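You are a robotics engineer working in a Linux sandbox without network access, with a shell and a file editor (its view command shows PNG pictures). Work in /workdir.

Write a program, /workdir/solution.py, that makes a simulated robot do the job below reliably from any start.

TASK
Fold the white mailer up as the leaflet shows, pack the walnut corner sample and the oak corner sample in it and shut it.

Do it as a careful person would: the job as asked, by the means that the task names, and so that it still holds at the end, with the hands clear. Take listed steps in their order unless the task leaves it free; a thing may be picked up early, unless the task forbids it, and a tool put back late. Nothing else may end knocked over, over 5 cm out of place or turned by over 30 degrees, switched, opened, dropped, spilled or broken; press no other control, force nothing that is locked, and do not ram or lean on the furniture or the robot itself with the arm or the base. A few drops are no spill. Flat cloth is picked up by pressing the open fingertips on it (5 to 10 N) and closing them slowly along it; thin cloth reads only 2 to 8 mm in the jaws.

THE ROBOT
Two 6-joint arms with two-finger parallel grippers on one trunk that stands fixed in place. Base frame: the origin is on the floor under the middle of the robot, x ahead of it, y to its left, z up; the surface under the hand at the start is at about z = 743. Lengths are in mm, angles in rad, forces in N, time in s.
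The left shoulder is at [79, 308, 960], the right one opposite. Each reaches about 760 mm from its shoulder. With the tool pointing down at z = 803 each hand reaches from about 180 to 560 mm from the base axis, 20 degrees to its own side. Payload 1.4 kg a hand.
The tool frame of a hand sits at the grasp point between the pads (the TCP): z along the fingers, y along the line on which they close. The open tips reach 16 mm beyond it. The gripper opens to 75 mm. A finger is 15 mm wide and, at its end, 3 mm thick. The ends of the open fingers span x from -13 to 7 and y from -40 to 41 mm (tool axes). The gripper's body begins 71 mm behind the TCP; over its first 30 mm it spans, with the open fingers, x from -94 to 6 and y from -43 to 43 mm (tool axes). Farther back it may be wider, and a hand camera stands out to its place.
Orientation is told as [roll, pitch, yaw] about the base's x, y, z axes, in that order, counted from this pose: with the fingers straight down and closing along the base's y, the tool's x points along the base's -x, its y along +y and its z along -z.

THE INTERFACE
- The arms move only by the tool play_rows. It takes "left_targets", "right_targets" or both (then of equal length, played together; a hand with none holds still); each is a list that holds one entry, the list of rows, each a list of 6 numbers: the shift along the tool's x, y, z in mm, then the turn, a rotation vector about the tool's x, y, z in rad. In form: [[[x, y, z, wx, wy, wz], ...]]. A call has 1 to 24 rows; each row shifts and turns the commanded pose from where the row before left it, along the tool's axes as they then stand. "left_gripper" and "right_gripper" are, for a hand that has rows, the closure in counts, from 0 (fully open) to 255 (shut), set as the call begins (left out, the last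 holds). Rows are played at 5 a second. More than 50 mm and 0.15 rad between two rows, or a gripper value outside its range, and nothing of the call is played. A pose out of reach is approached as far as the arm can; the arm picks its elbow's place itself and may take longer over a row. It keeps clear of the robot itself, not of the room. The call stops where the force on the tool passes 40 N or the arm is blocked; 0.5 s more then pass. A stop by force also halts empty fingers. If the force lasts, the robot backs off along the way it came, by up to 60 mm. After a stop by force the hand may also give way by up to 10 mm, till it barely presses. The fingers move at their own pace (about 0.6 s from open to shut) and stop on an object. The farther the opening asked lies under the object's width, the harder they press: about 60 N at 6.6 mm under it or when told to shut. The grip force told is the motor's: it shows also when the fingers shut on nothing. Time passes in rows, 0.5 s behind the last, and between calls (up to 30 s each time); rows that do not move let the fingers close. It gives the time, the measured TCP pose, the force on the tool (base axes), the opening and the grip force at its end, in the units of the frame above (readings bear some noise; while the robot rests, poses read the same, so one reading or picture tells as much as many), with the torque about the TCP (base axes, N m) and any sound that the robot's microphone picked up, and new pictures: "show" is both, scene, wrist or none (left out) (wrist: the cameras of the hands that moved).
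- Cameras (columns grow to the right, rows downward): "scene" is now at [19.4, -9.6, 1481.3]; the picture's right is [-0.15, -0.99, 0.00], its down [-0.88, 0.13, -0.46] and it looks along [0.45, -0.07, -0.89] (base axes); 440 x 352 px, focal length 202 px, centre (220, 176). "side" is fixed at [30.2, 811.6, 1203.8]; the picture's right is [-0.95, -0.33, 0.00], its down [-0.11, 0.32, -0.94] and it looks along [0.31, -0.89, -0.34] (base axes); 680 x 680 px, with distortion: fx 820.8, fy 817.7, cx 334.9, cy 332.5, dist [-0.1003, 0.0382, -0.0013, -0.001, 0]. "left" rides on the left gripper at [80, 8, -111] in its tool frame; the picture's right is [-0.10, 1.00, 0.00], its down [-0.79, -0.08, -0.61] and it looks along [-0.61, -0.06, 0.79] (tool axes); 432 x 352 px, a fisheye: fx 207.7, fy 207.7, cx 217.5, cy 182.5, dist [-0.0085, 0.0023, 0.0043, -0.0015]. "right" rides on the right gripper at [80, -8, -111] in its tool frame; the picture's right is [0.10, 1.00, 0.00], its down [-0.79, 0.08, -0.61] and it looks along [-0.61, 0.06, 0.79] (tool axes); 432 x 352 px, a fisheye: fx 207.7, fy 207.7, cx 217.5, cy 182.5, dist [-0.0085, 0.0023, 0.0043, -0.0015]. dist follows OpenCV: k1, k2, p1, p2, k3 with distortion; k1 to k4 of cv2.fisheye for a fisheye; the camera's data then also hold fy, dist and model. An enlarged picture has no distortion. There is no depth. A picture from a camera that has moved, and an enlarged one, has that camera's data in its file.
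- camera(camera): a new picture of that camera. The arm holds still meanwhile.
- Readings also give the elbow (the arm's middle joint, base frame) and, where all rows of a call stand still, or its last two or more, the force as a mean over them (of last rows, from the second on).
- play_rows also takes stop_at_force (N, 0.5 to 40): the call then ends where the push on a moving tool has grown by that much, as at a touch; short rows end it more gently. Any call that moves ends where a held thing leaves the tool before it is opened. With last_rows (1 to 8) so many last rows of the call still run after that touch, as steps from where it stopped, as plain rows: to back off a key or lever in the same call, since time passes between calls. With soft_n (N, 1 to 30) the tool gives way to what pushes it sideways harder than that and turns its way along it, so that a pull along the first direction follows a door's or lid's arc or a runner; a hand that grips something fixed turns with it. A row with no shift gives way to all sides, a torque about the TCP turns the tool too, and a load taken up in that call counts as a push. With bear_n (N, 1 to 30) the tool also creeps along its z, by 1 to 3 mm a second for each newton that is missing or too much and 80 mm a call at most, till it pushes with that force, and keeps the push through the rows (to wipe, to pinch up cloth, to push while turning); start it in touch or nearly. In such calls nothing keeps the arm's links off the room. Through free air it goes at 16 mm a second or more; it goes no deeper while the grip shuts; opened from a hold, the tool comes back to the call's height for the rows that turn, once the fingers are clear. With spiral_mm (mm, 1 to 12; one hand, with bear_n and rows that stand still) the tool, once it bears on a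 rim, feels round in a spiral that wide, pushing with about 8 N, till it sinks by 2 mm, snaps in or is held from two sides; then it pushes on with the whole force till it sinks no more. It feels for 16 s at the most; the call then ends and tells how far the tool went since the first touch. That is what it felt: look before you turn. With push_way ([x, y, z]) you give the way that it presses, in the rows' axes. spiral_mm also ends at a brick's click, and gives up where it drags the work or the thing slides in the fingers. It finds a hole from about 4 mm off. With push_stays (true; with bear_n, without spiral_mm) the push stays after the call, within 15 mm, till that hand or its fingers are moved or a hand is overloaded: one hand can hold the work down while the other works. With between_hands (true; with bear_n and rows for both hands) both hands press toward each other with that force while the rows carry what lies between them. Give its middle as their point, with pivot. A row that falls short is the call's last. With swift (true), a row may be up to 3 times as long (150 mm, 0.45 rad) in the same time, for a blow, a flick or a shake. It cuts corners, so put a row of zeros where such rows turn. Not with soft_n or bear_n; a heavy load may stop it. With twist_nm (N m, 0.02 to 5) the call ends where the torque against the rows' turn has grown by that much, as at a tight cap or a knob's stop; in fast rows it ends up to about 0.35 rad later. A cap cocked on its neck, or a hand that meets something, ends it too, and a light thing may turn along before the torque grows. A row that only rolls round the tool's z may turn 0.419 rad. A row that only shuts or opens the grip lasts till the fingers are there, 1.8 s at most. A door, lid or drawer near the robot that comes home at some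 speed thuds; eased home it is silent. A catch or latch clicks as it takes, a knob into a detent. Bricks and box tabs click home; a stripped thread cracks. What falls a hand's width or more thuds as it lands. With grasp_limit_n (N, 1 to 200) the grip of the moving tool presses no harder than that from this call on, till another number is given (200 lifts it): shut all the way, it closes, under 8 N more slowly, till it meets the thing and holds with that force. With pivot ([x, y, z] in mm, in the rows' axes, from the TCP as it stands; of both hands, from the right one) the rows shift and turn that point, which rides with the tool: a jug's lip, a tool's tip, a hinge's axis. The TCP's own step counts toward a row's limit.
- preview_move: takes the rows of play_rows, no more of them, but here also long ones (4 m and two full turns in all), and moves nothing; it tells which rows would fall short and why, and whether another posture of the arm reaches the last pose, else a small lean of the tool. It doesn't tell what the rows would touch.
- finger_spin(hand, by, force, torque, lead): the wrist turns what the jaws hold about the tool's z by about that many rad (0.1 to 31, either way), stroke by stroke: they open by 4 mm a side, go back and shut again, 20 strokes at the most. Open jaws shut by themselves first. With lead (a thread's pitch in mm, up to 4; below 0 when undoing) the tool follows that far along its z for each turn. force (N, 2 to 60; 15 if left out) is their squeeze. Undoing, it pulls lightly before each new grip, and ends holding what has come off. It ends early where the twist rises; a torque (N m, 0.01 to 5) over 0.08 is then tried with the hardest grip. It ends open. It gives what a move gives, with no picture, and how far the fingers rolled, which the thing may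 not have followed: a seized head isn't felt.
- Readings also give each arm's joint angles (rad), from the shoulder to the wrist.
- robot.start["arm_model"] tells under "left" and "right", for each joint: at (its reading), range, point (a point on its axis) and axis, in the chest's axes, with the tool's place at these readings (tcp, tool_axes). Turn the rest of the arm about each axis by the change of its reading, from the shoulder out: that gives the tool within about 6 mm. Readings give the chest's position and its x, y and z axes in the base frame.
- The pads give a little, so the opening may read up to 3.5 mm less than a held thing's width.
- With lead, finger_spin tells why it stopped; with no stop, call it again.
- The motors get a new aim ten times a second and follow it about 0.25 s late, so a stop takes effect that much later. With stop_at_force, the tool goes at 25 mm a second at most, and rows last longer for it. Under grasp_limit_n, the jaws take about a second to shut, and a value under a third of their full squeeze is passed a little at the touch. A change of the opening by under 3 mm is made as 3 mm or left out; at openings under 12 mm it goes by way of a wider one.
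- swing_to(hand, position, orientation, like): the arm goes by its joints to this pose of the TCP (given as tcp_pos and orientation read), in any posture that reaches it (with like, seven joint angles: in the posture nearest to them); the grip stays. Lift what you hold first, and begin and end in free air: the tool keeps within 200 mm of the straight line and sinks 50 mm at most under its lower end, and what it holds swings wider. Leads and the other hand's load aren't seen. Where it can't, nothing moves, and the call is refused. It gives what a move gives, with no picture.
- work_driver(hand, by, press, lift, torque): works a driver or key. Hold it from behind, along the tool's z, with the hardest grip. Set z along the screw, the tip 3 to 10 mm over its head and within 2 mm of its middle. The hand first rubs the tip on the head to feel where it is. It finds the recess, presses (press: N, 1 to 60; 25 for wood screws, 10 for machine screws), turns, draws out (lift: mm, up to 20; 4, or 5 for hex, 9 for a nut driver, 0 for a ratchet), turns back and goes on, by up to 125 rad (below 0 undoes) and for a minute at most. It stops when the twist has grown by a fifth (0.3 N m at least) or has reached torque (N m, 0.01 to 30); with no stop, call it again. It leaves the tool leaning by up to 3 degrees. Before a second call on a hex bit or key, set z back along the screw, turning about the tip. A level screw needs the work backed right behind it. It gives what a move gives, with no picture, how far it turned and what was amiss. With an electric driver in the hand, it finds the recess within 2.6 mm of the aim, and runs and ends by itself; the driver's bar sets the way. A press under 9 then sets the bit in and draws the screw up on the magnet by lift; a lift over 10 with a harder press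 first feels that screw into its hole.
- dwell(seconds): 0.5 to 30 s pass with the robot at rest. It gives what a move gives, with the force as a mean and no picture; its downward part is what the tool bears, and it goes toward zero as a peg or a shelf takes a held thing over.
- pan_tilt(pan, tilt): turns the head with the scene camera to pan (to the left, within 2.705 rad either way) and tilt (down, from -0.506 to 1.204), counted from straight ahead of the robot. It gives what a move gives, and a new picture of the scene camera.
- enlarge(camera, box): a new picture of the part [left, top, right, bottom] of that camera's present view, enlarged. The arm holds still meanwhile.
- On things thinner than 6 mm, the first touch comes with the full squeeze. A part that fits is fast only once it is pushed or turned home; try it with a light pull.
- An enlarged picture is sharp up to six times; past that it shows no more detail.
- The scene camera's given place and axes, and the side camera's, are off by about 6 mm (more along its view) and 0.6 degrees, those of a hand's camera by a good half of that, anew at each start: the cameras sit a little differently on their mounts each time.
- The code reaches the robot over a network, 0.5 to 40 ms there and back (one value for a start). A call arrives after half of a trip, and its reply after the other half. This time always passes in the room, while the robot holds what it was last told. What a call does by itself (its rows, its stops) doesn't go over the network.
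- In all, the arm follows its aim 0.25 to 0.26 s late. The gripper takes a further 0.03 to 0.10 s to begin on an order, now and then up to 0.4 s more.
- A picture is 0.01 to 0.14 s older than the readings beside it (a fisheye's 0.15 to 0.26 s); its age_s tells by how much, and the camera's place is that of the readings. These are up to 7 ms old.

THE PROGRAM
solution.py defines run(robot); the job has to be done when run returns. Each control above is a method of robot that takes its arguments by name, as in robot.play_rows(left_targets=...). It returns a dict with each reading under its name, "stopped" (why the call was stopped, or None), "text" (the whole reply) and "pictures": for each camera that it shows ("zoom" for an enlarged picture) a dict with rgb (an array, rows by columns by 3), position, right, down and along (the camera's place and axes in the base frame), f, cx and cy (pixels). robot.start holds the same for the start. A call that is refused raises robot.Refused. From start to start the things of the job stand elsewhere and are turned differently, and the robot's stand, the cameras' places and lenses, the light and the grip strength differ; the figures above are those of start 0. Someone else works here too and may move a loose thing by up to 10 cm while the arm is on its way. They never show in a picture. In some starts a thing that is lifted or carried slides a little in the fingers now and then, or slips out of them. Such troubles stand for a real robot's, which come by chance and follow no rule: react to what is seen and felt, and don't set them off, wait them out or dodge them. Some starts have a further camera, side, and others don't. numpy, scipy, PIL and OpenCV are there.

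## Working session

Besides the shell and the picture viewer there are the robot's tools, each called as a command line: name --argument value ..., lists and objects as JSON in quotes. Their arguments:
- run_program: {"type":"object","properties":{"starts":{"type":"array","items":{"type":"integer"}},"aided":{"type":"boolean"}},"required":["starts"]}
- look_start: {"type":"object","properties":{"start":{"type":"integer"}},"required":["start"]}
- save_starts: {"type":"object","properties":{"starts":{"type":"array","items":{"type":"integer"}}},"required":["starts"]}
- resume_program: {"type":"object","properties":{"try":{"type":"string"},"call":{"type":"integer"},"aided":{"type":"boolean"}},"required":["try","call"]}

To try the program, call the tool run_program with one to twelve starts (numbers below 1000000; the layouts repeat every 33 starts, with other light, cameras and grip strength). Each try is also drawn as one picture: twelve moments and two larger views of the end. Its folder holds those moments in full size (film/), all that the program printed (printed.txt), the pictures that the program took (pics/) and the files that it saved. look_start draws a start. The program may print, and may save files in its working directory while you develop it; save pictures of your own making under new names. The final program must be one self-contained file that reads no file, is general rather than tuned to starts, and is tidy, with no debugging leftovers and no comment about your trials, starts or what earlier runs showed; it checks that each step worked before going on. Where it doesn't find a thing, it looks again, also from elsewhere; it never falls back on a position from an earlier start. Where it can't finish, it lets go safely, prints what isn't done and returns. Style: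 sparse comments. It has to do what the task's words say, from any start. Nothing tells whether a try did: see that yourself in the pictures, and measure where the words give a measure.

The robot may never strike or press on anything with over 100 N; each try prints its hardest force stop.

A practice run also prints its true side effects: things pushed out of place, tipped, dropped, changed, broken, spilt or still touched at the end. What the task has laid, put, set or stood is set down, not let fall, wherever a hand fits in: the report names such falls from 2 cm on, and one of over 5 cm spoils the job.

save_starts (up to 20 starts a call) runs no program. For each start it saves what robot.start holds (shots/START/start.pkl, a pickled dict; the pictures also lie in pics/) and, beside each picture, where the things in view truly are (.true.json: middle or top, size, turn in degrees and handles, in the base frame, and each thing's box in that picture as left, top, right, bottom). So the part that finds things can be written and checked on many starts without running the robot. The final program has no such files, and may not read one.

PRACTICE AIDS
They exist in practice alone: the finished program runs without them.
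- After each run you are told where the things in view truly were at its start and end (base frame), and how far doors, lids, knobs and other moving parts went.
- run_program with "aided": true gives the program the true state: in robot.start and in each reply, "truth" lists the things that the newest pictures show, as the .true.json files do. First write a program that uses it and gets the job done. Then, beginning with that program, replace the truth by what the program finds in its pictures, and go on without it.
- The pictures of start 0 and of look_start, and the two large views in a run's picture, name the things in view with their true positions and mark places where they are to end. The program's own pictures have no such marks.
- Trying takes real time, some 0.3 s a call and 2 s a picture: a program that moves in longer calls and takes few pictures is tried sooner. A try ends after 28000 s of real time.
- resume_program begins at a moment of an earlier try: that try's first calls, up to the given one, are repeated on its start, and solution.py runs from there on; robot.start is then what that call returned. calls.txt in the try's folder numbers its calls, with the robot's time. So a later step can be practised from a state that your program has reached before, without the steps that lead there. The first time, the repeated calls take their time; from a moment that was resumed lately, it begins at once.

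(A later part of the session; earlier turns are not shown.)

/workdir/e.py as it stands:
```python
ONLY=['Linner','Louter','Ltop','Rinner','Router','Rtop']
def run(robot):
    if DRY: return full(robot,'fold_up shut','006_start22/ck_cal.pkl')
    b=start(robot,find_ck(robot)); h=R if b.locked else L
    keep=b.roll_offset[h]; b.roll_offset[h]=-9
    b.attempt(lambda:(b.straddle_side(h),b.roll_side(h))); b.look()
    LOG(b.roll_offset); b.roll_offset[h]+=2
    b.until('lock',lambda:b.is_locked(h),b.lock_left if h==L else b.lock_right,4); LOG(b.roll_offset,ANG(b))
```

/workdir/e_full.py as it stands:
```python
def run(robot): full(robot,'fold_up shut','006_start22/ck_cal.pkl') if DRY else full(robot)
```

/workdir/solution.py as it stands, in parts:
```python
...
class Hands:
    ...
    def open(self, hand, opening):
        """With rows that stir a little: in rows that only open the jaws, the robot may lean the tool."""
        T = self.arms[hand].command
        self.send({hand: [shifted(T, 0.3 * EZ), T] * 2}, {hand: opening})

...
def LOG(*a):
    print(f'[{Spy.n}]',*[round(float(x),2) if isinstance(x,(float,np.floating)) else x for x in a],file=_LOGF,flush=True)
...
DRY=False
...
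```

```bash
cd /workdir && for n in 190 191; do cut -c1-190 runs/${n}_start*/log.txt; done
```

```text
[0] FROM /workdir/runs/160_start331 388
[392] TEXT the right forearm leant on something, up to 6 N
[393] TEXT the right forearm leant on something, up to 10 N
[394] TROUBLE the fingers slid off the side ['<lambda>:2680', 'roll_side:1590']
[399] TEXT the right forearm leant on something, up to 5 N
[405] look (-6,-16,1) q94 front=78 back=66 Lfe=76 Louter=48 Linner=10 Rfe=74 Rbe=78 Rinner=16
[405] {'left': -6.5, 'right': 0.0}
[405] STAGE lock
[417] look (1,0,0) q93
[423] look (-0,0,0) q95 Lfe=75 Lbe=72 Louter=49
[437] look (0,-0,0) q94 back=75 Louter=41 Rfe=93 Rbe=82 !Rbe=99
[443] look (0,-1,-0) q92 back=82 Lfe=82 Lbe=80 Rfe=110 Rinner=18 !Lfe=90 !Rbe=118 !Lbe=89
[451] STOPPED stopped in row 6 (left hand): the held thing left the tool; the comman [-0.7, 1.0, 0.6] [0.5, -0.1, 0.2]
[453] STOPPED stopped in row 3 (left hand): the held thing left the tool; the comman [0.5, -0.1, 0.0] [2.1, 0.1, 0.4]
[460] TEXT heard: click, click
[473] look (3,-8,-1) q92 Rfe=75 Rinner=14
[474] {'left': -4.5, 'right': 0.0} (383,69,4) t0 back=88 front=91 Lbe=90 Lfe=90 Linner=87 Louter=90 Ltop=92 Rbe=78 Rfe=74 Rwing=1
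[0] FROM /workdir/runs/160_start350 415
[421] TROUBLE the fingers slid off the side ['<lambda>:2680', 'roll_side:1590']
[432] look (-5,18,-4) q90 Rbe=87 Router=49
[432] {'left': -3.0, 'right': -6.5}
[432] STAGE lock
[447] look (0,-0,0) q91
[450] look (-0,0,-0) q90 Rbe=87 Router=87
[458] STOPPED stopped in row 6 (right hand): the held thing left the tool; the comma [-0.5, 0.8, 6.9] [0.7, -0.7, 2.1]
[460] STOPPED stopped in row 4 (right hand): the held thing left the tool; the comma [-1.1, 1.1, 7.4] [-0.3, 0.8, -0.5]
[475] TEXT heard: click, click
[485] look (10,9,0) q86
[486] {'left': -3.0, 'right': -4.5} (384,2,-1) t0 back=89 front=89 Lwing=-2 Louter=90 Ltop=92 Rbe=90 Rfe=90 Rinner=87 Router=90 Rtop=93
```

```bash
cd /workdir && cp e_full.py e.py && python3 final.py && cp solution.py final_192.py && diff final_167.py solution.py; grep -c "LOG\|DRY\|open(" solution.py; grep -n "LOG\|DRY\|[^._a-z]open(" solution.py | head
```

```text
unused attrs set()
undefined set()
2400 lines; 0 long
992a993
>         self.roll_offset = {'left': -3., 'right': 0.}
1547c1548,1549
<         return self.side_pose(hand, s * middle[1], middle[2], lean), np.linalg.norm(between)
---
>         z = middle[2] + self.roll_offset[hand] * (top < 90)
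>         return self.side_pose(hand, s * middle[1], z, lean), np.linalg.norm(between)
1562c1564,1567
<             if rows is ROLL and self.miss(hand) > 23:
---
>             if rows is ROLL and self.miss(hand) > (16 if shape[0] < 50 else 23):
>                 # A stroke that is too high folds the wrong crease for good, so it begins low.
>                 self.roll_offset[hand] = min(self.roll_offset[hand] + 2.5, 4)
>                 self.move({hand: backed(T, 35)}, 40, {hand: NO_PUSH})
7
912:    def open(self, hand, opening):
```

run_program --starts '[495,496,497,498,499,500,501,502,503,504,505,506]'

```text
start 495: the program ran to its end; ended at 1214 s after 724 calls; force stops 0; side effects: none; picture: runs/192_start495/film.png
truly, at the start (base frame, mm): white mailer middle [316.0, -66.0, 742.0], turned -81.0 degrees; walnut corner sample middle [552.0, 163.0, 750.0], turned -167.0 degrees; white mailer inside top [320.0, -66.0, 743.0], turned -81.0 degrees; oak corner sample middle [503.0, -417.0, 750.0], turned 8.0 degrees; shirt mount middle [265.0, 592.0, 739.0], turned -84.0 degrees; white mailer right inner wall middle [348.0, -273.0, 742.0], turned to -0.0 degrees (shut 90.0, open 0.0); white mailer right wall top middle [343.0, -239.0, 742.0], turned to -0.0 degrees (shut 90.0, open 0.0); white mailer right outer wall middle [338.0, -205.0, 742.0], turned to 0.0 degrees (shut 90.0, open 0.0); white mailer right front ear middle [241.0, -214.0, 742.0], turned to -0.0 degrees (shut 90.0, open 0.0); white mailer right back ear middle [433.0, -185.0, 742.0], turned to 0.0 degrees (shut 90.0, open 0.0); packing work board middle [445.0, -148.0, 736.0], turned -81.0 degrees; white mailer left inner wall middle [285.0, 140.0, 742.0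], turned to -0.0 degrees (shut 90.0, open 0.0); white mailer front wall middle [220.0, -81.0, 742.0], turned to 0.0 degrees (shut 90.0, open 0.0); white mailer left wall top middle [290.0, 106.0, 742.0], turned to -0.0 degrees (shut 90.0, open 0.0); white mailer back wall middle [413.0, -51.0, 742.0], turned to 0.0 degrees (shut 90.0, open 0.0); white mailer right lid wing middle [529.0, -156.0, 742.0], turned to 0.0 degrees (shut 90.0, open 0.0)
truly, at the end (base frame, mm): white mailer middle [385.0, -23.0, 742.0], turned -93.0 degrees; walnut corner sample middle [388.0, 2.0, 753.0], turned 175.0 degrees; white mailer inside top [389.0, -23.0, 743.0], turned -93.0 degrees; oak corner sample middle [382.0, -46.0, 753.0], turned -4.0 degrees; shirt mount middle [265.0, 592.0, 739.0], turned -84.0 degrees; white mailer left wall top middle [391.0, 82.0, 805.0], turned to 91.6 degrees (shut 90.0, open 0.0); white mailer left front ear middle [354.0, 84.0, 772.0], turned to 89.6 degrees (shut 90.0, open 0.0); white mailer left outer wall middle [391.0, 85.0, 773.0], turned to 89.6 degrees (shut 90.0, open 0.0); white mailer left inner wall middle [391.0, 78.0, 774.0], turned to 87.8 degrees (shut 90.0, open 0.0); white mailer left lid wing middle [391.0, 74.0, 779.0], turned to 89.1 degrees (shut 90.0, open 0.0); white mailer left back ear middle [427.0, 80.0, 772.0], turned to 89.6 degrees (shut 90.0, open 0.0); white mailer right wall top middle [379.0, -128.0, 805.0], turned to 92.7 degrees (shut 90.0, open 0.0); white mailer right front ear middle [342.0, -126.0, 772.0], turned to 89.6 degrees (shut 90.0, open 0.0); mailer leaflet middle [659.0, -424.0, 873.0], turned -81.0 degrees; white mailer right outer wall middle [379.0, -131.0, 773.0], turned to 89.6 degrees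 (shut 90.0, open 0.0); white mailer right inner wall middle [379.0, -124.0, 773.0], turned to 86.7 degrees (shut 90.0, open 0.0)
truly, parts that move: white mailer right inner wall turns from 90 (shut) to 0 (open) degrees: -0 at the start, -0 to 113.6 on the way, 86.7 at the end; white mailer right wall top turns from 90 (shut) to 0 (open) degrees: -0 at the start, -0 to 99 on the way, 92.7 at the end; white mailer right outer wall turns from 90 (shut) to 0 (open) degrees: 0 at the start, -0.1 to 90.4 on the way, 89.6 at the end; white mailer right front ear turns from 90 (shut) to 0 (open) degrees: -0 at the start, -4.7 to 158.8 on the way, 89.6 at the end; white mailer right back ear turns from 90 (shut) to 0 (open) degrees: 0 at the start, -7.3 to 163.5 on the way, 89.6 at the end; white mailer left inner wall turns from 90 (shut) to 0 (open) degrees: -0 at the start, -0 to 115 on the way, 87.8 at the end; white mailer front wall turns from 90 (shut) to 0 (open) degrees: 0 at the start, 0 to 137 on the way, 89.2 at the end; white mailer left wall top turns from 90 (shut) to 0 (open) degrees: -0 at the start, -0.1 to 98.4 on the way, 91.6 at the end
The mailer is folded up and shut, with both samples in it.

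start 496: the program ran to its end; ended at 1090 s after 649 calls; force stops 1, the hardest at 40 N; side effects: none; picture: runs/192_start496/film.png
truly, at the start (base frame, mm): white mailer middle [389.0, 83.0, 745.0], turned -73.0 degrees; walnut corner sample middle [482.0, 456.0, 753.0], turned 146.0 degrees; white mailer inside top [393.0, 84.0, 746.0], turned -73.0 degrees; oak corner sample middle [506.0, -196.0, 753.0], turned 76.0 degrees; white mailer left wall top middle [339.0, 250.0, 745.0], turned to -0.0 degrees (shut 90.0, open 0.0); white mailer left outer wall middle [349.0, 217.0, 745.0], turned to 0.0 degrees (shut 90.0, open 0.0); white mailer left inner wall middle [329.0, 283.0, 745.0], turned to -0.0 degrees (shut 90.0, open 0.0); white mailer left back ear middle [443.0, 239.0, 745.0], turned to 0.0 degrees (shut 90.0, open 0.0); white mailer left front ear middle [258.0, 184.0, 745.0], turned to -0.0 degrees (shut 90.0, open 0.0); white mailer back wall middle [483.0, 111.0, 745.0], turned to 0.0 degrees (shut 90.0, open 0.0); white mailer front wall middle [295.0, 55.0, 745.0], turned to 0.0 degrees (shut 90.0, open 0.0); white mailer left lid wing middle [542.0, 254.0, 745.0], turned to 0.0 degrees (shut 90.0, open 0.0); white mailer lid middle [575.0, 138.0, 745.0], turned to -0.0 degrees (shut 90.0, open 0.0); packing work board middle [528.0, 20.0, 739.0], turned -73.0 degrees; white mailer right outer wall middle [429.0, -52.0, 745.0], turned to 0.0 degrees (shut 90.0, open 0.0); white mailer right back ear middle [520.0, -19.0, 745.0], turned to 0.0 degrees (shut 90.0, open 0.0)
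truly, at the end (base frame, mm): white mailer middle [375.0, 74.0, 745.0], turned -78.0 degrees; walnut corner sample middle [483.0, 456.0, 753.0], turned 146.0 degrees; white mailer inside top [379.0, 75.0, 746.0], turned -78.0 degrees; oak corner sample middle [543.0, -318.0, 753.0], turned 61.0 degrees; shirt mount middle [212.0, 703.0, 742.0], turned -76.0 degrees; white mailer left lid wing middle [418.0, 207.0, 874.0], turned to -1.5 degrees (shut 90.0, open 0.0); white mailer right inner wall middle [420.0, -130.0, 750.0], turned to 7.7 degrees (shut 90.0, open 0.0); white mailer left wall top middle [353.0, 177.0, 808.0], turned to 92.4 degrees (shut 90.0, open 0.0); white mailer left outer wall middle [352.0, 180.0, 777.0], turned to 89.6 degrees (shut 90.0, open 0.0); white mailer right wall top middle [412.0, -97.0, 745.0], turned to 0.0 degrees (shut 90.0, open 0.0); white mailer left front ear middle [316.0, 169.0, 776.0], turned to 89.6 degrees (shut 90.0, open 0.0); white mailer left inner wall middle [353.0, 173.0, 777.0], turned to 86.9 degrees (shut 90.0, open 0.0); white mailer right front ear middle [361.0, -48.0, 776.0], turned to 67.6 degrees (shut 90.0, open 0.0); white mailer left back ear middle [389.0, 185.0, 776.0], turned to 89.6 degrees (shut 90.0, open 0.0); white mailer right lid wing middle [469.0, -29.0, 874.0], turned to -0.0 degrees (shut 90.0, open 0.0); white mailer right outer wall middle [405.0, -63.0, 745.0], turned to 0.3 degrees (shut 90.0, open 0.0)
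truly, parts that move: white mailer left wall top turns from 90 (shut) to 0 (open) degrees: -0 at the start, -0.2 to 99.2 on the way, 92.4 at the end; white mailer left outer wall turns from 90 (shut) to 0 (open) degrees: 0 at the start, -0.1 to 90.5 on the way, 89.6 at the end; white mailer left inner wall turns from 90 (shut) to 0 (open) degrees: -0 at the start, -0 to 113.8 on the way, 86.9 at the end; white mailer left back ear turns from 90 (shut) to 0 (open) degrees: 0 at the start, -9.6 to 134 on the way, 89.6 at the end; white mailer left front ear turns from 90 (shut) to 0 (open) degrees: -0 at the start, -7.8 to 114.2 on the way, 89.6 at the end; white mailer back wall turns from 90 (shut) to 0 (open) degrees: 0 at the start, 0 to 89 on the way, 88.9 at the end; white mailer front wall turns from 90 (shut) to 0 (open) degrees: 0 at the start, 0 to 138.6 on the way, 88.9 at the end; white mailer left lid wing turns from 90 (shut) to 0 (open) degrees: 0 at the start, -10.6 to 35.8 on the way, -1.5 at the end
Stopped: could not lock the right side. Not done: folding the mailer up; packing the samples; shutting the mailer

start 497: the program ran to its end; ended at 1207 s after 714 calls; force stops 0; side effects: none; picture: runs/192_start497/film.png
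truly, at the start (base frame, mm): white mailer middle [434.0, -111.0, 760.0], turned -101.0 degrees; walnut corner sample middle [643.0, 77.0, 769.0], turned 129.0 degrees; white mailer inside top [438.0, -112.0, 762.0], turned -101.0 degrees; oak corner sample middle [422.0, -443.0, 769.0], turned -79.0 degrees; white mailer right front ear middle [313.0, -224.0, 760.0], turned to -0.0 degrees (shut 90.0, open 0.0); white mailer right outer wall middle [406.0, -248.0, 760.0], turned to 0.0 degrees (shut 90.0, open 0.0); white mailer right wall top middle [399.0, -282.0, 760.0], turned to -0.0 degrees (shut 90.0, open 0.0); white mailer right inner wall middle [393.0, -316.0, 760.0], turned to -0.0 degrees (shut 90.0, open 0.0); white mailer front wall middle [338.0, -91.0, 760.0], turned to 0.0 degrees (shut 90.0, open 0.0); white mailer right back ear middle [502.0, -262.0, 760.0], turned to 0.0 degrees (shut 90.0, open 0.0); shirt mount middle [490.0, 530.0, 758.0], turned -98.0 degrees; packing work board middle [527.0, -232.0, 754.0], turned -101.0 degrees; white mailer back wall middle [530.0, -130.0, 760.0], turned to 0.0 degrees (shut 90.0, open 0.0); white mailer left front ear middle [366.0, 41.0, 760.0], turned to -0.0 degrees (shut 90.0, open 0.0); white mailer right lid wing middle [602.0, -268.0, 760.0], turned to 0.0 degrees (shut 90.0, open 0.0); white mailer left outer wall middle [462.0, 26.0, 760.0], turned to 0.0 degrees (shut 90.0, open 0.0)
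truly, at the end (base frame, mm): white mailer middle [433.0, -28.0, 760.0], turned -89.0 degrees; walnut corner sample middle [440.0, -6.0, 772.0], turned -179.0 degrees; white mailer inside top [437.0, -28.0, 762.0], turned -89.0 degrees; oak corner sample middle [434.0, -48.0, 772.0], turned 1.0 degrees; shirt mount middle [490.0, 530.0, 758.0], turned -98.0 degrees; white mailer left wall top middle [431.0, 77.0, 823.0], turned to 92.6 degrees (shut 90.0, open 0.0); white mailer left front ear middle [394.0, 76.0, 791.0], turned to 89.6 degrees (shut 90.0, open 0.0); white mailer left outer wall middle [431.0, 81.0, 792.0], turned to 89.6 degrees (shut 90.0, open 0.0); white mailer left inner wall middle [431.0, 73.0, 792.0], turned to 86.8 degrees (shut 90.0, open 0.0); white mailer left lid wing middle [432.0, 69.0, 797.0], turned to 89.5 degrees (shut 90.0, open 0.0); mailer leaflet middle [632.0, -564.0, 891.0], turned -101.0 degrees; white mailer left back ear middle [468.0, 78.0, 790.0], turned to 89.6 degrees (shut 90.0, open 0.0)
truly, parts that move: white mailer right front ear turns from 90 (shut) to 0 (open) degrees: -0 at the start, -5.7 to 158.1 on the way, 89.6 at the end; white mailer right outer wall turns from 90 (shut) to 0 (open) degrees: 0 at the start, 0 to 90.4 on the way, 89.6 at the end; white mailer right wall top turns from 90 (shut) to 0 (open) degrees: -0 at the start, -0 to 99.5 on the way, 92.7 at the end; white mailer right inner wall turns from 90 (shut) to 0 (open) degrees: -0 at the start, -0 to 111.6 on the way, 86.6 at the end; white mailer front wall turns from 90 (shut) to 0 (open) degrees: 0 at the start, 0 to 137.6 on the way, 89.2 at the end; white mailer right back ear turns from 90 (shut) to 0 (open) degrees: 0 at the start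, -8.8 to 163.9 on the way, 89.6 at the end; white mailer back wall turns from 90 (shut) to 0 (open) degrees: 0 at the start, 0 to 91.2 on the way, 90.6 at the end; white mailer left front ear turns from 90 (shut) to 0 (open) degrees: -0 at the start, -5.7 to 113.3 on the way, 89.6 at the end
The mailer is folded up and shut, with both samples in it.

start 498: the program ran to its end; ended at 1262 s after 726 calls; force stops 1, the hardest at 40 N; side effects: none; picture: runs/192_start498/film.png
truly, at the start (base frame, mm): white mailer middle [444.0, -123.0, 749.0], turned -95.0 degrees; walnut corner sample middle [709.0, 222.0, 758.0], turned -22.0 degrees; white mailer inside top [448.0, -124.0, 751.0], turned -95.0 degrees; oak corner sample middle [451.0, -505.0, 758.0], turned -139.0 degrees; shirt mount middle [562.0, 532.0, 747.0], turned -101.0 degrees; white mailer right inner wall middle [425.0, -332.0, 749.0], turned to -0.0 degrees (shut 90.0, open 0.0); white mailer right wall top middle [428.0, -298.0, 749.0], turned to -0.0 degrees (shut 90.0, open 0.0); white mailer right front ear middle [336.0, -249.0, 749.0], turned to -0.0 degrees (shut 90.0, open 0.0); white mailer left inner wall middle [463.0, 85.0, 749.0], turned to -0.0 degrees (shut 90.0, open 0.0); white mailer right outer wall middle [431.0, -263.0, 749.0], turned to 0.0 degrees (shut 90.0, open 0.0); white mailer left front ear middle [360.0, 20.0, 749.0], turned to -0.0 degrees (shut 90.0, open 0.0); white mailer left wall top middle [460.0, 51.0, 749.0], turned to -0.0 degrees (shut 90.0, open 0.0); mailer leaflet middle [690.0, -552.0, 881.0], turned -95.0 degrees
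truly, at the end (base frame, mm): white mailer middle [440.0, 3.0, 749.0], turned -91.0 degrees; walnut corner sample middle [441.0, -20.0, 761.0], turned 92.0 degrees; white mailer inside top [444.0, 3.0, 751.0], turned -91.0 degrees; oak corner sample middle [442.0, 20.0, 761.0], turned -90.0 degrees; white mailer left wall top middle [442.0, 108.0, 812.0], turned to 92.6 degrees (shut 90.0, open 0.0); white mailer left front ear middle [405.0, 109.0, 780.0], turned to 89.6 degrees (shut 90.0, open 0.0); white mailer left outer wall middle [442.0, 112.0, 781.0], turned to 89.6 degrees (shut 90.0, open 0.0); white mailer left inner wall middle [442.0, 104.0, 781.0], turned to 86.8 degrees (shut 90.0, open 0.0); white mailer left lid wing middle [442.0, 100.0, 786.0], turned to 90.3 degrees (shut 90.0, open 0.0); white mailer left back ear middle [478.0, 108.0, 779.0], turned to 89.6 degrees (shut 90.0, open 0.0); shirt mount middle [562.0, 532.0, 747.0], turned -101.0 degrees; white mailer front wall middle [373.0, 4.0, 781.0], turned to 89.3 degrees (shut 90.0, open 0.0); white mailer tuck flap middle [377.0, 4.0, 780.0], turned to 88.0 degrees (shut 90.0, open 0.0)
truly, parts that move: white mailer right inner wall turns from 90 (shut) to 0 (open) degrees: -0 at the start, -0 to 113.4 on the way, 86.6 at the end; white mailer right wall top turns from 90 (shut) to 0 (open) degrees: -0 at the start, -0 to 99.9 on the way, 92.7 at the end; white mailer right front ear turns from 90 (shut) to 0 (open) degrees: -0 at the start, -6.1 to 160.8 on the way, 89.6 at the end; white mailer left inner wall turns from 90 (shut) to 0 (open) degrees: -0 at the start, -0 to 113.8 on the way, 86.8 at the end; white mailer right outer wall turns from 90 (shut) to 0 (open) degrees: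 0 at the start, -0.1 to 90.5 on the way, 89.6 at the end; white mailer left front ear turns from 90 (shut) to 0 (open) degrees: -0 at the start, -6.1 to 114.6 on the way, 89.6 at the end; white mailer left wall top turns from 90 (shut) to 0 (open) degrees: -0 at the start, -0 to 99.1 on the way, 92.6 at the end; white mailer left outer wall turns from 90 (shut) to 0 (open) degrees: 0 at the start, -0.1 to 90.5 on the way, 89.6 at the end
The mailer is folded up and shut, with both samples in it.

start 499: the program ran to its end; ended at 1238 s after 725 calls; force stops 0; side effects: none; picture: runs/192_start499/film.png
truly, at the start (base frame, mm): white mailer middle [352.0, -75.0, 750.0], turned -107.0 degrees; walnut corner sample middle [695.0, 169.0, 758.0], turned -17.0 degrees; white mailer inside top [356.0, -76.0, 751.0], turned -107.0 degrees; oak corner sample middle [309.0, -437.0, 758.0], turned 110.0 degrees; white mailer right outer wall middle [311.0, -209.0, 750.0], turned to 0.0 degrees (shut 90.0, open 0.0); white mailer right wall top middle [300.0, -242.0, 750.0], turned to -0.0 degrees (shut 90.0, open 0.0); white mailer right inner wall middle [290.0, -275.0, 750.0], turned to -0.0 degrees (shut 90.0, open 0.0); white mailer right back ear middle [405.0, -233.0, 750.0], turned to 0.0 degrees (shut 90.0, open 0.0); white mailer right front ear middle [220.0, -175.0, 750.0], turned to -0.0 degrees (shut 90.0, open 0.0); packing work board middle [432.0, -205.0, 744.0], turned -107.0 degrees; white mailer back wall middle [446.0, -104.0, 750.0], turned to 0.0 degrees (shut 90.0, open 0.0); white mailer right lid wing middle [504.0, -249.0, 750.0], turned to 0.0 degrees (shut 90.0, open 0.0); white mailer front wall middle [259.0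, -46.0, 750.0], turned to 0.0 degrees (shut 90.0, open 0.0); white mailer lid middle [538.0, -133.0, 750.0], turned to -0.0 degrees (shut 90.0, open 0.0); shirt mount middle [521.0, 585.0, 747.0], turned -104.0 degrees; white mailer left inner wall middle [415.0, 124.0, 750.0], turned to -0.0 degrees (shut 90.0, open 0.0)
truly, at the end (base frame, mm): white mailer middle [370.0, -21.0, 750.0], turned -99.0 degrees; walnut corner sample middle [369.0, -40.0, 761.0], turned -9.0 degrees; white mailer inside top [374.0, -21.0, 751.0], turned -99.0 degrees; oak corner sample middle [386.0, -4.0, 761.0], turned 172.0 degrees; mailer leaflet middle [503.0, -546.0, 881.0], turned -107.0 degrees; white mailer left wall top middle [387.0, 83.0, 812.0], turned to 92.5 degrees (shut 90.0, open 0.0); white mailer left front ear middle [351.0, 89.0, 780.0], turned to 89.6 degrees (shut 90.0, open 0.0); white mailer left outer wall middle [388.0, 86.0, 781.0], turned to 89.6 degrees (shut 90.0, open 0.0); white mailer left inner wall middle [387.0, 79.0, 781.0], turned to 86.8 degrees (shut 90.0, open 0.0); white mailer left lid wing middle [386.0, 75.0, 787.0], turned to 89.2 degrees (shut 90.0, open 0.0); shirt mount middle [521.0, 585.0, 747.0], turned -104.0 degrees; white mailer left back ear middle [423.0, 77.0, 780.0], turned to 89.6 degrees (shut 90.0, open 0.0); white mailer right wall top middle [353.0, -125.0, 812.0], turned to 92.6 degrees (shut 90.0, open 0.0); packing work board middle [433.0, -205.0, 744.0], turned -107.0 degrees; white mailer right front ear middle [316.0, -118.0, 780.0], turned to 89.6 degrees (shut 90.0, open 0.0); white mailer right outer wall middle [352.0, -128.0, 781.0], turned to 89.6 degrees (shut 90.0, open 0.0)
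truly, parts that move: white mailer right outer wall turns from 90 (shut) to 0 (open) degrees: 0 at the start, -0.1 to 90.5 on the way, 89.6 at the end; white mailer right wall top turns from 90 (shut) to 0 (open) degrees: -0 at the start, -0 to 98.8 on the way, 92.6 at the end; white mailer right inner wall turns from 90 (shut) to 0 (open) degrees: -0 at the start, -0.1 to 110.7 on the way, 86.7 at the end; white mailer right back ear turns from 90 (shut) to 0 (open) degrees: 0 at the start, -10.1 to 163.4 on the way, 89.6 at the end; white mailer right front ear turns from 90 (shut) to 0 (open) degrees: -0 at the start, -7.1 to 156.9 on the way, 89.6 at the end; white mailer back wall turns from 90 (shut) to 0 (open) degrees: 0 at the start, 0 to 91.2 on the way, 90.6 at the end; white mailer right lid wing turns from 90 (shut) to 0 (open) degrees: 0 at the start, -1.5 to 172 on the way, 91.3 at the end; white mailer front wall turns from 90 (shut) to 0 (open) degrees: 0 at the start, 0 to 138.2 on the way, 89.2 at the end
The mailer is folded up and shut, with both samples in it.

start 500: the program ran to its end; ended at 1187 s after 699 calls; force stops 0; side effects: none; picture: runs/192_start500/film.png
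truly, at the start (base frame, mm): white mailer middle [391.0, 1.0, 743.0], turned -77.0 degrees; walnut corner sample middle [500.0, 333.0, 752.0], turned 121.0 degrees; white mailer inside top [395.0, 2.0, 745.0], turned -77.0 degrees; oak corner sample middle [569.0, -392.0, 752.0], turned -119.0 degrees; shirt mount middle [252.0, 638.0, 741.0], turned -80.0 degrees; white mailer left inner wall middle [344.0, 204.0, 743.0], turned to -0.0 degrees (shut 90.0, open 0.0); shirt chart middle [606.0, 753.0, 865.0], turned -80.0 degrees; white mailer right inner wall middle [438.0, -203.0, 743.0], turned to -0.0 degrees (shut 90.0, open 0.0); white mailer right front ear middle [327.0, -152.0, 743.0], turned to -0.0 degrees (shut 90.0, open 0.0); white mailer left wall top middle [352.0, 171.0, 743.0], turned to -0.0 degrees (shut 90.0, open 0.0); white mailer right wall top middle [431.0, -170.0, 743.0], turned to -0.0 degrees (shut 90.0, open 0.0); white mailer left outer wall middle [360.0, 137.0, 743.0], turned to 0.0 degrees (shut 90.0, open 0.0); white mailer left back ear middle [455.0, 154.0, 743.0], turned to 0.0 degrees (shut 90.0, open 0.0); white mailer right outer wall middle [423.0, -136.0, 743.0], turned to 0.0 degrees (shut 90.0, open 0.0)
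truly, at the end (base frame, mm): white mailer middle [403.0, 17.0, 743.0], turned -86.0 degrees; walnut corner sample middle [409.0, -4.0, 755.0], turned 94.0 degrees; white mailer inside top [407.0, 17.0, 745.0], turned -86.0 degrees; oak corner sample middle [400.0, 39.0, 755.0], turned -85.0 degrees; shirt mount middle [252.0, 638.0, 741.0], turned -80.0 degrees; white mailer left wall top middle [396.0, 122.0, 806.0], turned to 92.6 degrees (shut 90.0, open 0.0); white mailer left front ear middle [359.0, 119.0, 774.0], turned to 89.6 degrees (shut 90.0, open 0.0); white mailer left outer wall middle [396.0, 125.0, 775.0], turned to 89.6 degrees (shut 90.0, open 0.0); white mailer left inner wall middle [397.0, 118.0, 775.0], turned to 86.7 degrees (shut 90.0, open 0.0); white mailer left lid wing middle [397.0, 114.0, 780.0], turned to 89.1 degrees (shut 90.0, open 0.0); white mailer right wall top middle [410.0, -88.0, 806.0], turned to 92.6 degrees (shut 90.0, open 0.0); white mailer right front ear middle [373.0, -91.0, 774.0], turned to 89.6 degrees (shut 90.0, open 0.0); white mailer left back ear middle [433.0, 124.0, 773.0], turned to 89.6 degrees (shut 90.0, open 0.0); white mailer right outer wall middle [410.0, -92.0, 775.0], turned to 89.6 degrees (shut 90.0, open 0.0); white mailer right inner wall middle [410.0, -85.0, 775.0], turned to 86.8 degrees (shut 90.0, open 0.0)
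truly, parts that move: white mailer left inner wall turns from 90 (shut) to 0 (open) degrees: -0 at the start, -0 to 112.1 on the way, 86.7 at the end; white mailer right inner wall turns from 90 (shut) to 0 (open) degrees: -0 at the start, -0.2 to 112.9 on the way, 86.8 at the end; white mailer right front ear turns from 90 (shut) to 0 (open) degrees: -0 at the start, -5.8 to 159.9 on the way, 89.6 at the end; white mailer left wall top turns from 90 (shut) to 0 (open) degrees: -0 at the start, -0.2 to 98.2 on the way, 92.6 at the end; white mailer right wall top turns from 90 (shut) to 0 (open) degrees: -0 at the start, -0 to 99.7 on the way, 92.6 at the end; white mailer left outer wall turns from 90 (shut) to 0 (open) degrees: 0 at the start, -0.1 to 90.5 on the way, 89.6 at the end; white mailer left back ear turns from 90 (shut) to 0 (open) degrees: 0 at the start, -7.5 to 131.7 on the way, 89.6 at the end; white mailer right outer wall turns from 90 (shut) to 0 (open) degrees: 0 at the start, -0.1 to 90.4 on the way, 89.6 at the end
The mailer is folded up and shut, with both samples in it.

start 501: the program ran to its end; ended at 1179 s after 684 calls; force stops 0; side effects: none; picture: runs/192_start501/film.png
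truly, at the start (base frame, mm): white mailer middle [435.0, 68.0, 743.0], turned -78.0 degrees; walnut corner sample middle [651.0, 472.0, 751.0], turned -16.0 degrees; white mailer inside top [439.0, 69.0, 744.0], turned -78.0 degrees; oak corner sample middle [603.0, -327.0, 751.0], turned -133.0 degrees; shirt mount middle [301.0, 739.0, 740.0], turned -78.0 degrees; white mailer left inner wall middle [392.0, 272.0, 743.0], turned to -0.0 degrees (shut 90.0, open 0.0); white mailer left wall top middle [399.0, 239.0, 743.0], turned to -0.0 degrees (shut 90.0, open 0.0); white mailer left front ear middle [313.0, 180.0, 743.0], turned to -0.0 degrees (shut 90.0, open 0.0); white mailer left outer wall middle [406.0, 205.0, 743.0], turned to 0.0 degrees (shut 90.0, open 0.0); white mailer right inner wall middle [478.0, -137.0, 743.0], turned to -0.0 degrees (shut 90.0, open 0.0); white mailer right front ear middle [368.0, -84.0, 743.0], turned to -0.0 degrees (shut 90.0, open 0.0)
truly, at the end (base frame, mm): white mailer middle [411.0, 61.0, 743.0], turned -85.0 degrees; walnut corner sample middle [418.0, 40.0, 754.0], turned 5.0 degrees; white mailer inside top [415.0, 62.0, 744.0], turned -85.0 degrees; oak corner sample middle [416.0, 78.0, 754.0], turned -174.0 degrees; shirt mount middle [301.0, 739.0, 740.0], turned -78.0 degrees; white mailer left wall top middle [402.0, 166.0, 806.0], turned to 92.7 degrees (shut 90.0, open 0.0); white mailer left front ear middle [365.0, 163.0, 774.0], turned to 89.6 degrees (shut 90.0, open 0.0); white mailer left outer wall middle [401.0, 169.0, 775.0], turned to 89.6 degrees (shut 90.0, open 0.0); white mailer left inner wall middle [402.0, 162.0, 775.0], turned to 86.6 degrees (shut 90.0, open 0.0); white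 mailer left lid wing middle [403.0, 157.0, 780.0], turned to 91.1 degrees (shut 90.0, open 0.0); white mailer left back ear middle [438.0, 169.0, 773.0], turned to 89.6 degrees (shut 90.0, open 0.0); white mailer right wall top middle [420.0, -44.0, 806.0], turned to 91.5 degrees (shut 90.0, open 0.0); white mailer right outer wall middle [421.0, -47.0, 775.0], turned to 89.6 degrees (shut 90.0, open 0.0); white mailer right inner wall middle [420.0, -40.0, 775.0], turned to 87.8 degrees (shut 90.0, open 0.0); white mailer right lid wing middle [420.0, -35.0, 780.0], turned to 89.7 degrees (shut 90.0, open 0.0)
truly, parts that move: white mailer left inner wall turns from 90 (shut) to 0 (open) degrees: -0 at the start, -0.1 to 108.9 on the way, 86.6 at the end; white mailer left wall top turns from 90 (shut) to 0 (open) degrees: -0 at the start, -0 to 99.4 on the way, 92.7 at the end; white mailer left front ear turns from 90 (shut) to 0 (open) degrees: -0 at the start, -8.3 to 115.9 on the way, 89.6 at the end; white mailer left outer wall turns from 90 (shut) to 0 (open) degrees: 0 at the start, -0.1 to 90.5 on the way, 89.6 at the end; white mailer right inner wall turns from 90 (shut) to 0 (open) degrees: -0 at the start, -0 to 114.2 on the way, 87.8 at the end; white mailer right front ear turns from 90 (shut) to 0 (open) degrees: -0 at the start, -8.3 to 148.2 on the way, 89.6 at the end; white mailer right wall top turns from 90 (shut) to 0 (open) degrees: -0 at the start, -0.1 to 98.3 on the way, 91.5 at the end; white mailer right outer wall turns from 90 (shut) to 0 (open) degrees: 0 at the start, -0.1 to 90.4 on the way, 89.6 at the end
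The mailer is folded up and shut, with both samples in it.

start 502: the program ran to its end; ended at 1226 s after 737 calls; force stops 0; side effects: none; picture: runs/192_start502/film.png
truly, at the start (base frame, mm): white mailer middle [386.0, -153.0, 754.0], turned -77.0 degrees; walnut corner sample middle [641.0, 115.0, 762.0], turned 87.0 degrees; white mailer inside top [390.0, -153.0, 755.0], turned -77.0 degrees; oak corner sample middle [401.0, -482.0, 762.0], turned 31.0 degrees; white mailer right front ear middle [321.0, -306.0, 754.0], turned to -0.0 degrees (shut 90.0, open 0.0); shirt mount middle [457.0, 517.0, 751.0], turned -98.0 degrees; white mailer right outer wall middle [416.0, -290.0, 754.0], turned to 0.0 degrees (shut 90.0, open 0.0); white mailer right wall top middle [424.0, -324.0, 754.0], turned to -0.0 degrees (shut 90.0, open 0.0); white mailer right inner wall middle [431.0, -358.0, 754.0], turned to -0.0 degrees (shut 90.0, open 0.0); white mailer front wall middle [290.0, -175.0, 754.0], turned to 0.0 degrees (shut 90.0, open 0.0); packing work board middle [462.0, -270.0, 748.0], turned -95.0 degrees; white mailer right back ear middle [510.0, -264.0, 754.0], turned to 0.0 degrees (shut 90.0, open 0.0); white mailer back wall middle [482.0, -132.0, 754.0], turned to -0.0 degrees (shut 90.0, open 0.0); white mailer left inner wall middle [341.0, 51.0, 754.0], turned to -0.0 degrees (shut 90.0, open 0.0); white mailer left front ear middle [262.0, -43.0, 754.0], turned to -0.0 degrees (shut 90.0, open 0.0); white mailer left outer wall middle [356.0, -17.0, 754.0], turned to 0.0 degrees (shut 90.0, open 0.0)
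truly, at the end (base frame, mm): white mailer middle [382.0, 5.0, 754.0], turned -87.0 degrees; walnut corner sample middle [387.0, 23.0, 765.0], turned -176.0 degrees; white mailer inside top [386.0, 5.0, 755.0], turned -87.0 degrees; oak corner sample middle [383.0, -21.0, 765.0], turned 4.0 degrees; white mailer left wall top middle [376.0, 110.0, 816.0], turned to 92.5 degrees (shut 90.0, open 0.0); shirt mount middle [457.0, 517.0, 751.0], turned -98.0 degrees; white mailer left front ear middle [339.0, 108.0, 784.0], turned to 89.6 degrees (shut 90.0, open 0.0); white mailer left outer wall middle [376.0, 114.0, 785.0], turned to 89.6 degrees (shut 90.0, open 0.0); white mailer left lid wing middle [376.0, 102.0, 791.0], turned to 89.1 degrees (shut 90.0, open 0.0); white mailer left inner wall middle [376.0, 106.0, 785.0], turned to 86.8 degrees (shut 90.0, open 0.0); white mailer left back ear middle [412.0, 112.0, 784.0], turned to 89.6 degrees (shut 90.0, open 0.0); mailer leaflet middle [606.0, -587.0, 885.0], turned -95.0 degrees; packing work board middle [462.0, -270.0, 748.0], turned -95.0 degrees; white mailer lid middle [382.0, 5.0, 814.0], turned to 91.5 degrees (shut 90.0, open 0.0); white mailer front wall middle [315.0, 2.0, 785.0], turned to 89.2 degrees (shut 90.0, open 0.0); white mailer tuck flap middle [318.0, 2.0, 784.0], turned to 88.1 degrees (shut 90.0, open 0.0)
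truly, parts that move: white mailer right front ear turns from 90 (shut) to 0 (open) degrees: -0 at the start, -7.1 to 160.3 on the way, 89.6 at the end; white mailer right outer wall turns from 90 (shut) to 0 (open) degrees: 0 at the start, -0.1 to 90.4 on the way, 89.6 at the end; white mailer right wall top turns from 90 (shut) to 0 (open) degrees: -0 at the start, -0 to 99.7 on the way, 92.6 at the end; white mailer right inner wall turns from 90 (shut) to 0 (open) degrees: -0 at the start, -0.2 to 113.1 on the way, 86.7 at the end; white mailer front wall turns from 90 (shut) to 0 (open) degrees: 0 at the start, 0 to 138.2 on the way, 89.2 at the end; white mailer right back ear turns from 90 (shut) to 0 (open) degrees: 0 at the start, -7.1 to 163.6 on the way, 89.6 at the end; white mailer back wall turns from 90 (shut) to 0 (open) degrees: -0 at the start, -0 to 91.2 on the way, 90.6 at the end; white mailer left inner wall turns from 90 (shut) to 0 (open) degrees: -0 at the start, -0 to 115.1 on the way, 86.8 at the end
The mailer is folded up and shut, with both samples in it.

start 503: the program ran to its end; ended at 1259 s after 768 calls; force stops 1, the hardest at 40 N; side effects: none; picture: runs/192_start503/film.png
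truly, at the start (base frame, mm): white mailer middle [394.0, -156.0, 748.0], turned -101.0 degrees; walnut corner sample middle [677.0, 39.0, 757.0], turned 31.0 degrees; white mailer inside top [397.0, -157.0, 750.0], turned -101.0 degrees; oak corner sample middle [368.0, -464.0, 757.0], turned 120.0 degrees; white mailer right inner wall middle [353.0, -361.0, 748.0], turned to -0.0 degrees (shut 90.0, open 0.0); white mailer right wall top middle [360.0, -327.0, 748.0], turned to -0.0 degrees (shut 90.0, open 0.0); white mailer right outer wall middle [366.0, -293.0, 748.0], turned to 0.0 degrees (shut 90.0, open 0.0); white mailer right front ear middle [272.0, -269.0, 748.0], turned to -0.0 degrees (shut 90.0, open 0.0); white mailer right back ear middle [462.0, -307.0, 748.0], turned to 0.0 degrees (shut 90.0, open 0.0); shirt mount middle [520.0, 488.0, 746.0], turned -99.0 degrees; packing work board middle [487.0, -276.0, 742.0], turned -101.0 degrees; white mailer front wall middle [298.0, -137.0, 748.0], turned to 0.0 degrees (shut 90.0, open 0.0); white mailer right lid wing middle [562.0, -312.0, 748.0], turned to 0.0 degrees (shut 90.0, open 0.0); white mailer back wall middle [490.0, -175.0, 748.0], turned to 0.0 degrees (shut 90.0, open 0.0); mailer leaflet middle [593.0, -608.0, 879.0], turned -101.0 degrees; white mailer left inner wall middle [434.0, 49.0, 748.0], turned to -0.0 degrees (shut 90.0, open 0.0)
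truly, at the end (base frame, mm): white mailer middle [405.0, 2.0, 748.0], turned -89.0 degrees; walnut corner sample middle [409.0, -19.0, 760.0], turned 1.0 degrees; white mailer inside top [409.0, 2.0, 750.0], turned -89.0 degrees; oak corner sample middle [406.0, 23.0, 760.0], turned -179.0 degrees; white mailer left wall top middle [402.0, 107.0, 811.0], turned to 92.6 degrees (shut 90.0, open 0.0); white mailer left front ear middle [365.0, 106.0, 779.0], turned to 89.6 degrees (shut 90.0, open 0.0); white mailer left outer wall middle [402.0, 110.0, 780.0], turned to 89.6 degrees (shut 90.0, open 0.0); white mailer left lid wing middle [402.0, 99.0, 785.0], turned to 89.1 degrees (shut 90.0, open 0.0); white mailer left inner wall middle [402.0, 103.0, 780.0], turned to 86.7 degrees (shut 90.0, open 0.0); shirt mount middle [520.0, 488.0, 746.0], turned -99.0 degrees; white mailer left back ear middle [438.0, 108.0, 778.0], turned to 89.6 degrees (shut 90.0, open 0.0); mailer leaflet middle [593.0, -608.0, 879.0], turned -101.0 degrees
truly, parts that move: white mailer right inner wall turns from 90 (shut) to 0 (open) degrees: -0 at the start, -0.1 to 109.6 on the way, 86.8 at the end; white mailer right wall top turns from 90 (shut) to 0 (open) degrees: -0 at the start, -0 to 99.5 on the way, 92.6 at the end; white mailer right outer wall turns from 90 (shut) to 0 (open) degrees: 0 at the start, -0.1 to 90.4 on the way, 89.6 at the end; white mailer right front ear turns from 90 (shut) to 0 (open) degrees: -0 at the start, -6.3 to 156 on the way, 89.6 at the end; white mailer right back ear turns from 90 (shut) to 0 (open) degrees: 0 at the start, -8.5 to 165.8 on the way, 89.6 at the end; white mailer front wall turns from 90 (shut) to 0 (open) degrees: 0 at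 the start, 0 to 137.9 on the way, 89.2 at the end; white mailer right lid wing turns from 90 (shut) to 0 (open) degrees: 0 at the start, 0 to 172 on the way, 89.1 at the end; white mailer back wall turns from 90 (shut) to 0 (open) degrees: 0 at the start, 0 to 91.2 on the way, 90.5 at the end
The mailer is folded up and shut, with both samples in it.

start 504: the program ran to its end; ended at 1220 s after 709 calls; force stops 0; side effects: none; picture: runs/192_start504/film.png
truly, at the start (base frame, mm): white mailer middle [388.0, -179.0, 756.0], turned -107.0 degrees; walnut corner sample middle [680.0, -23.0, 765.0], turned -30.0 degrees; white mailer inside top [391.0, -181.0, 758.0], turned -107.0 degrees; oak corner sample middle [428.0, -482.0, 765.0], turned 68.0 degrees; white mailer right inner wall middle [326.0, -379.0, 756.0], turned to -0.0 degrees (shut 90.0, open 0.0); shirt mount middle [556.0, 440.0, 754.0], turned -104.0 degrees; white mailer right wall top middle [336.0, -347.0, 756.0], turned to -0.0 degrees (shut 90.0, open 0.0); white mailer right front ear middle [255.0, -280.0, 756.0], turned to -0.0 degrees (shut 90.0, open 0.0); white mailer right outer wall middle [346.0, -313.0, 756.0], turned to 0.0 degrees (shut 90.0, open 0.0); white mailer right back ear middle [440.0, -337.0, 756.0], turned to 0.0 degrees (shut 90.0, open 0.0); mailer leaflet middle [539.0, -650.0, 888.0], turned -107.0 degrees; white mailer left inner wall middle [449.0, 20.0, 756.0], turned to -0.0 degrees (shut 90.0, open 0.0); white mailer left front ear middle [335.0, -22.0, 756.0], turned to -0.0 degrees (shut 90.0, open 0.0); packing work board middle [468.0, -309.0, 750.0], turned -107.0 degrees; white mailer left wall top middle [439.0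, -12.0, 756.0], turned to -0.0 degrees (shut 90.0, open 0.0)
truly, at the end (base frame, mm): white mailer middle [427.0, -1.0, 756.0], turned -88.0 degrees; walnut corner sample middle [430.0, -22.0, 768.0], turned 3.0 degrees; white mailer inside top [431.0, 0.0, 758.0], turned -88.0 degrees; oak corner sample middle [431.0, 21.0, 768.0], turned -178.0 degrees; mailer leaflet middle [539.0, -650.0, 888.0], turned -107.0 degrees; white mailer left wall top middle [424.0, 105.0, 820.0], turned to 84.8 degrees (shut 90.0, open 0.0); white mailer left front ear middle [387.0, 103.0, 787.0], turned to 89.6 degrees (shut 90.0, open 0.0); shirt mount middle [556.0, 440.0, 754.0], turned -104.0 degrees; white mailer left outer wall middle [424.0, 108.0, 788.0], turned to 89.6 degrees (shut 90.0, open 0.0); packing work board middle [469.0, -309.0, 750.0], turned -107.0 degrees; white mailer left inner wall middle [424.0, 101.0, 789.0], turned to 94.5 degrees (shut 90.0, open 0.0); white mailer left lid wing middle [425.0, 96.0, 793.0], turned to 90.2 degrees (shut 90.0, open 0.0); white mailer left back ear middle [460.0, 106.0, 786.0], turned to 89.6 degrees (shut 90.0, open 0.0)
truly, parts that move: white mailer right inner wall turns from 90 (shut) to 0 (open) degrees: -0 at the start, -0.1 to 113.4 on the way, 87.8 at the end; white mailer right wall top turns from 90 (shut) to 0 (open) degrees: -0 at the start, -0 to 99.7 on the way, 91.6 at the end; white mailer right front ear turns from 90 (shut) to 0 (open) degrees: -0 at the start, -5.2 to 157.3 on the way, 89.6 at the end; white mailer right outer wall turns from 90 (shut) to 0 (open) degrees: 0 at the start, -0.1 to 90.5 on the way, 89.6 at the end; white mailer right back ear turns from 90 (shut) to 0 (open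) degrees: 0 at the start, -7.9 to 162.7 on the way, 89.6 at the end; white mailer left inner wall turns from 90 (shut) to 0 (open) degrees: -0 at the start, -0 to 118 on the way, 94.5 at the end; white mailer left front ear turns from 90 (shut) to 0 (open) degrees: -0 at the start, -5.2 to 114.8 on the way, 89.6 at the end; white mailer left wall top turns from 90 (shut) to 0 (open) degrees: -0 at the start, -0.2 to 86.1 on the way, 84.8 at the end
The mailer is folded up and shut, with both samples in it.

start 505: the program ran to its end; ended at 1240 s after 728 calls; force stops 1, the hardest at 40 N; side effects: none; picture: runs/192_start505/film.png
truly, at the start (base frame, mm): white mailer middle [348.0, -16.0, 748.0], turned -84.0 degrees; walnut corner sample middle [459.0, 368.0, 756.0], turned 32.0 degrees; white mailer inside top [352.0, -16.0, 749.0], turned -84.0 degrees; oak corner sample middle [498.0, -380.0, 756.0], turned -148.0 degrees; white mailer left wall top middle [332.0, 158.0, 748.0], turned to -0.0 degrees (shut 90.0, open 0.0); white mailer left outer wall middle [335.0, 123.0, 748.0], turned to 0.0 degrees (shut 90.0, open 0.0); white mailer left inner wall middle [328.0, 192.0, 748.0], turned to -0.0 degrees (shut 90.0, open 0.0); white mailer left front ear middle [239.0, 109.0, 748.0], turned to -0.0 degrees (shut 90.0, open 0.0); white mailer right front ear middle [265.0, -160.0, 748.0], turned to -0.0 degrees (shut 90.0, open 0.0); white mailer left back ear middle [432.0, 127.0, 748.0], turned to 0.0 degrees (shut 90.0, open 0.0); white mailer right outer wall middle [362.0, -156.0, 748.0], turned to 0.0 degrees (shut 90.0, open 0.0); white mailer right wall top middle [365.0, -190.0, 748.0], turned to -0.0 degrees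 (shut 90.0, open 0.0); white mailer right inner wall middle [368.0, -224.0, 748.0], turned to -0.0 degrees (shut 90.0, open 0.0); white mailer front wall middle [251.0, -26.0, 748.0], turned to 0.0 degrees (shut 90.0, open 0.0); white mailer right back ear middle [458.0, -141.0, 748.0], turned to 0.0 degrees (shut 90.0, open 0.0); white mailer back wall middle [446.0, -7.0, 748.0], turned to 0.0 degrees (shut 90.0, open 0.0)
truly, at the end (base frame, mm): white mailer middle [403.0, -7.0, 748.0], turned -91.0 degrees; walnut corner sample middle [406.0, -27.0, 759.0], turned -2.0 degrees; white mailer inside top [407.0, -7.0, 749.0], turned -91.0 degrees; oak corner sample middle [410.0, 14.0, 759.0], turned 178.0 degrees; shirt mount middle [227.0, 678.0, 745.0], turned -80.0 degrees; white mailer left wall top middle [406.0, 98.0, 811.0], turned to 92.6 degrees (shut 90.0, open 0.0); white mailer left front ear middle [369.0, 99.0, 778.0], turned to 89.6 degrees (shut 90.0, open 0.0); white mailer right wall top middle [400.0, -112.0, 811.0], turned to 92.7 degrees (shut 90.0, open 0.0); white mailer right front ear middle [364.0, -111.0, 778.0], turned to 89.6 degrees (shut 90.0, open 0.0); white mailer left outer wall middle [406.0, 102.0, 779.0], turned to 89.6 degrees (shut 90.0, open 0.0); white mailer right outer wall middle [400.0, -115.0, 779.0], turned to 89.6 degrees (shut 90.0, open 0.0); white mailer left inner wall middle [406.0, 95.0, 779.0], turned to 86.8 degrees (shut 90.0, open 0.0); white mailer left lid wing middle [406.0, 91.0, 785.0], turned to 89.1 degrees (shut 90.0, open 0.0); white mailer right inner wall middle [401.0, -108.0, 779.0], turned to 86.6 degrees (shut 90.0, open 0.0); white mailer right lid wing middle [401.0, -103.0, 785.0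], turned to 91.5 degrees (shut 90.0, open 0.0); white mailer left back ear middle [442.0, 97.0, 778.0], turned to 89.6 degrees (shut 90.0, open 0.0)
truly, parts that move: white mailer left wall top turns from 90 (shut) to 0 (open) degrees: -0 at the start, -0 to 98.3 on the way, 92.6 at the end; white mailer left outer wall turns from 90 (shut) to 0 (open) degrees: 0 at the start, -0.1 to 90.5 on the way, 89.6 at the end; white mailer left inner wall turns from 90 (shut) to 0 (open) degrees: -0 at the start, -0.1 to 112.6 on the way, 86.8 at the end; white mailer left front ear turns from 90 (shut) to 0 (open) degrees: -0 at the start, -6.6 to 116.4 on the way, 89.6 at the end; white mailer right front ear turns from 90 (shut) to 0 (open) degrees: -0 at the start, -6.6 to 157.8 on the way, 89.6 at the end; white mailer left back ear turns from 90 (shut) to 0 (open) degrees: 0 at the start, -7.1 to 132 on the way, 89.6 at the end; white mailer right outer wall turns from 90 (shut) to 0 (open) degrees: 0 at the start, -0.1 to 90.4 on the way, 89.6 at the end; white mailer right wall top turns from 90 (shut) to 0 (open) degrees: -0 at the start, -0 to 99.5 on the way, 92.7 at the end
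The mailer is folded up and shut, with both samples in it.

start 506: the program ran to its end; ended at 1228 s after 743 calls; force stops 0; side effects: none; picture: runs/192_start506/film.png
truly, at the start (base frame, mm): white mailer middle [345.0, -38.0, 752.0], turned -95.0 degrees; walnut corner sample middle [519.0, 238.0, 760.0], turned -71.0 degrees; white mailer inside top [349.0, -38.0, 753.0], turned -95.0 degrees; oak corner sample middle [381.0, -440.0, 760.0], turned -103.0 degrees; white mailer right inner wall middle [327.0, -246.0, 752.0], turned to -0.0 degrees (shut 90.0, open 0.0); white mailer right wall top middle [330.0, -212.0, 752.0], turned to -0.0 degrees (shut 90.0, open 0.0); white mailer right outer wall middle [333.0, -177.0, 752.0], turned to 0.0 degrees (shut 90.0, open 0.0); white mailer right front ear middle [237.0, -164.0, 752.0], turned to -0.0 degrees (shut 90.0, open 0.0); white mailer right back ear middle [430.0, -181.0, 752.0], turned to 0.0 degrees (shut 90.0, open 0.0); packing work board middle [451.0, -148.0, 746.0], turned -95.0 degrees; white mailer right lid wing middle [530.0, -175.0, 752.0], turned to 0.0 degrees (shut 90.0, open 0.0); white mailer front wall middle [248.0, -29.0, 752.0], turned to 0.0 degrees (shut 90.0, open 0.0); white mailer back wall middle [443.0, -47.0, 752.0], turned to 0.0 degrees (shut 90.0, open 0.0); shirt mount middle [443.0, 605.0, 749.0], turned -98.0 degrees; white mailer left inner wall middle [363.0, 170.0, 752.0], turned to -0.0 degrees (shut 90.0, open 0.0); white mailer lid middle [539.0, -55.0, 752.0], turned to -0.0 degrees (shut 90.0, open 0.0)
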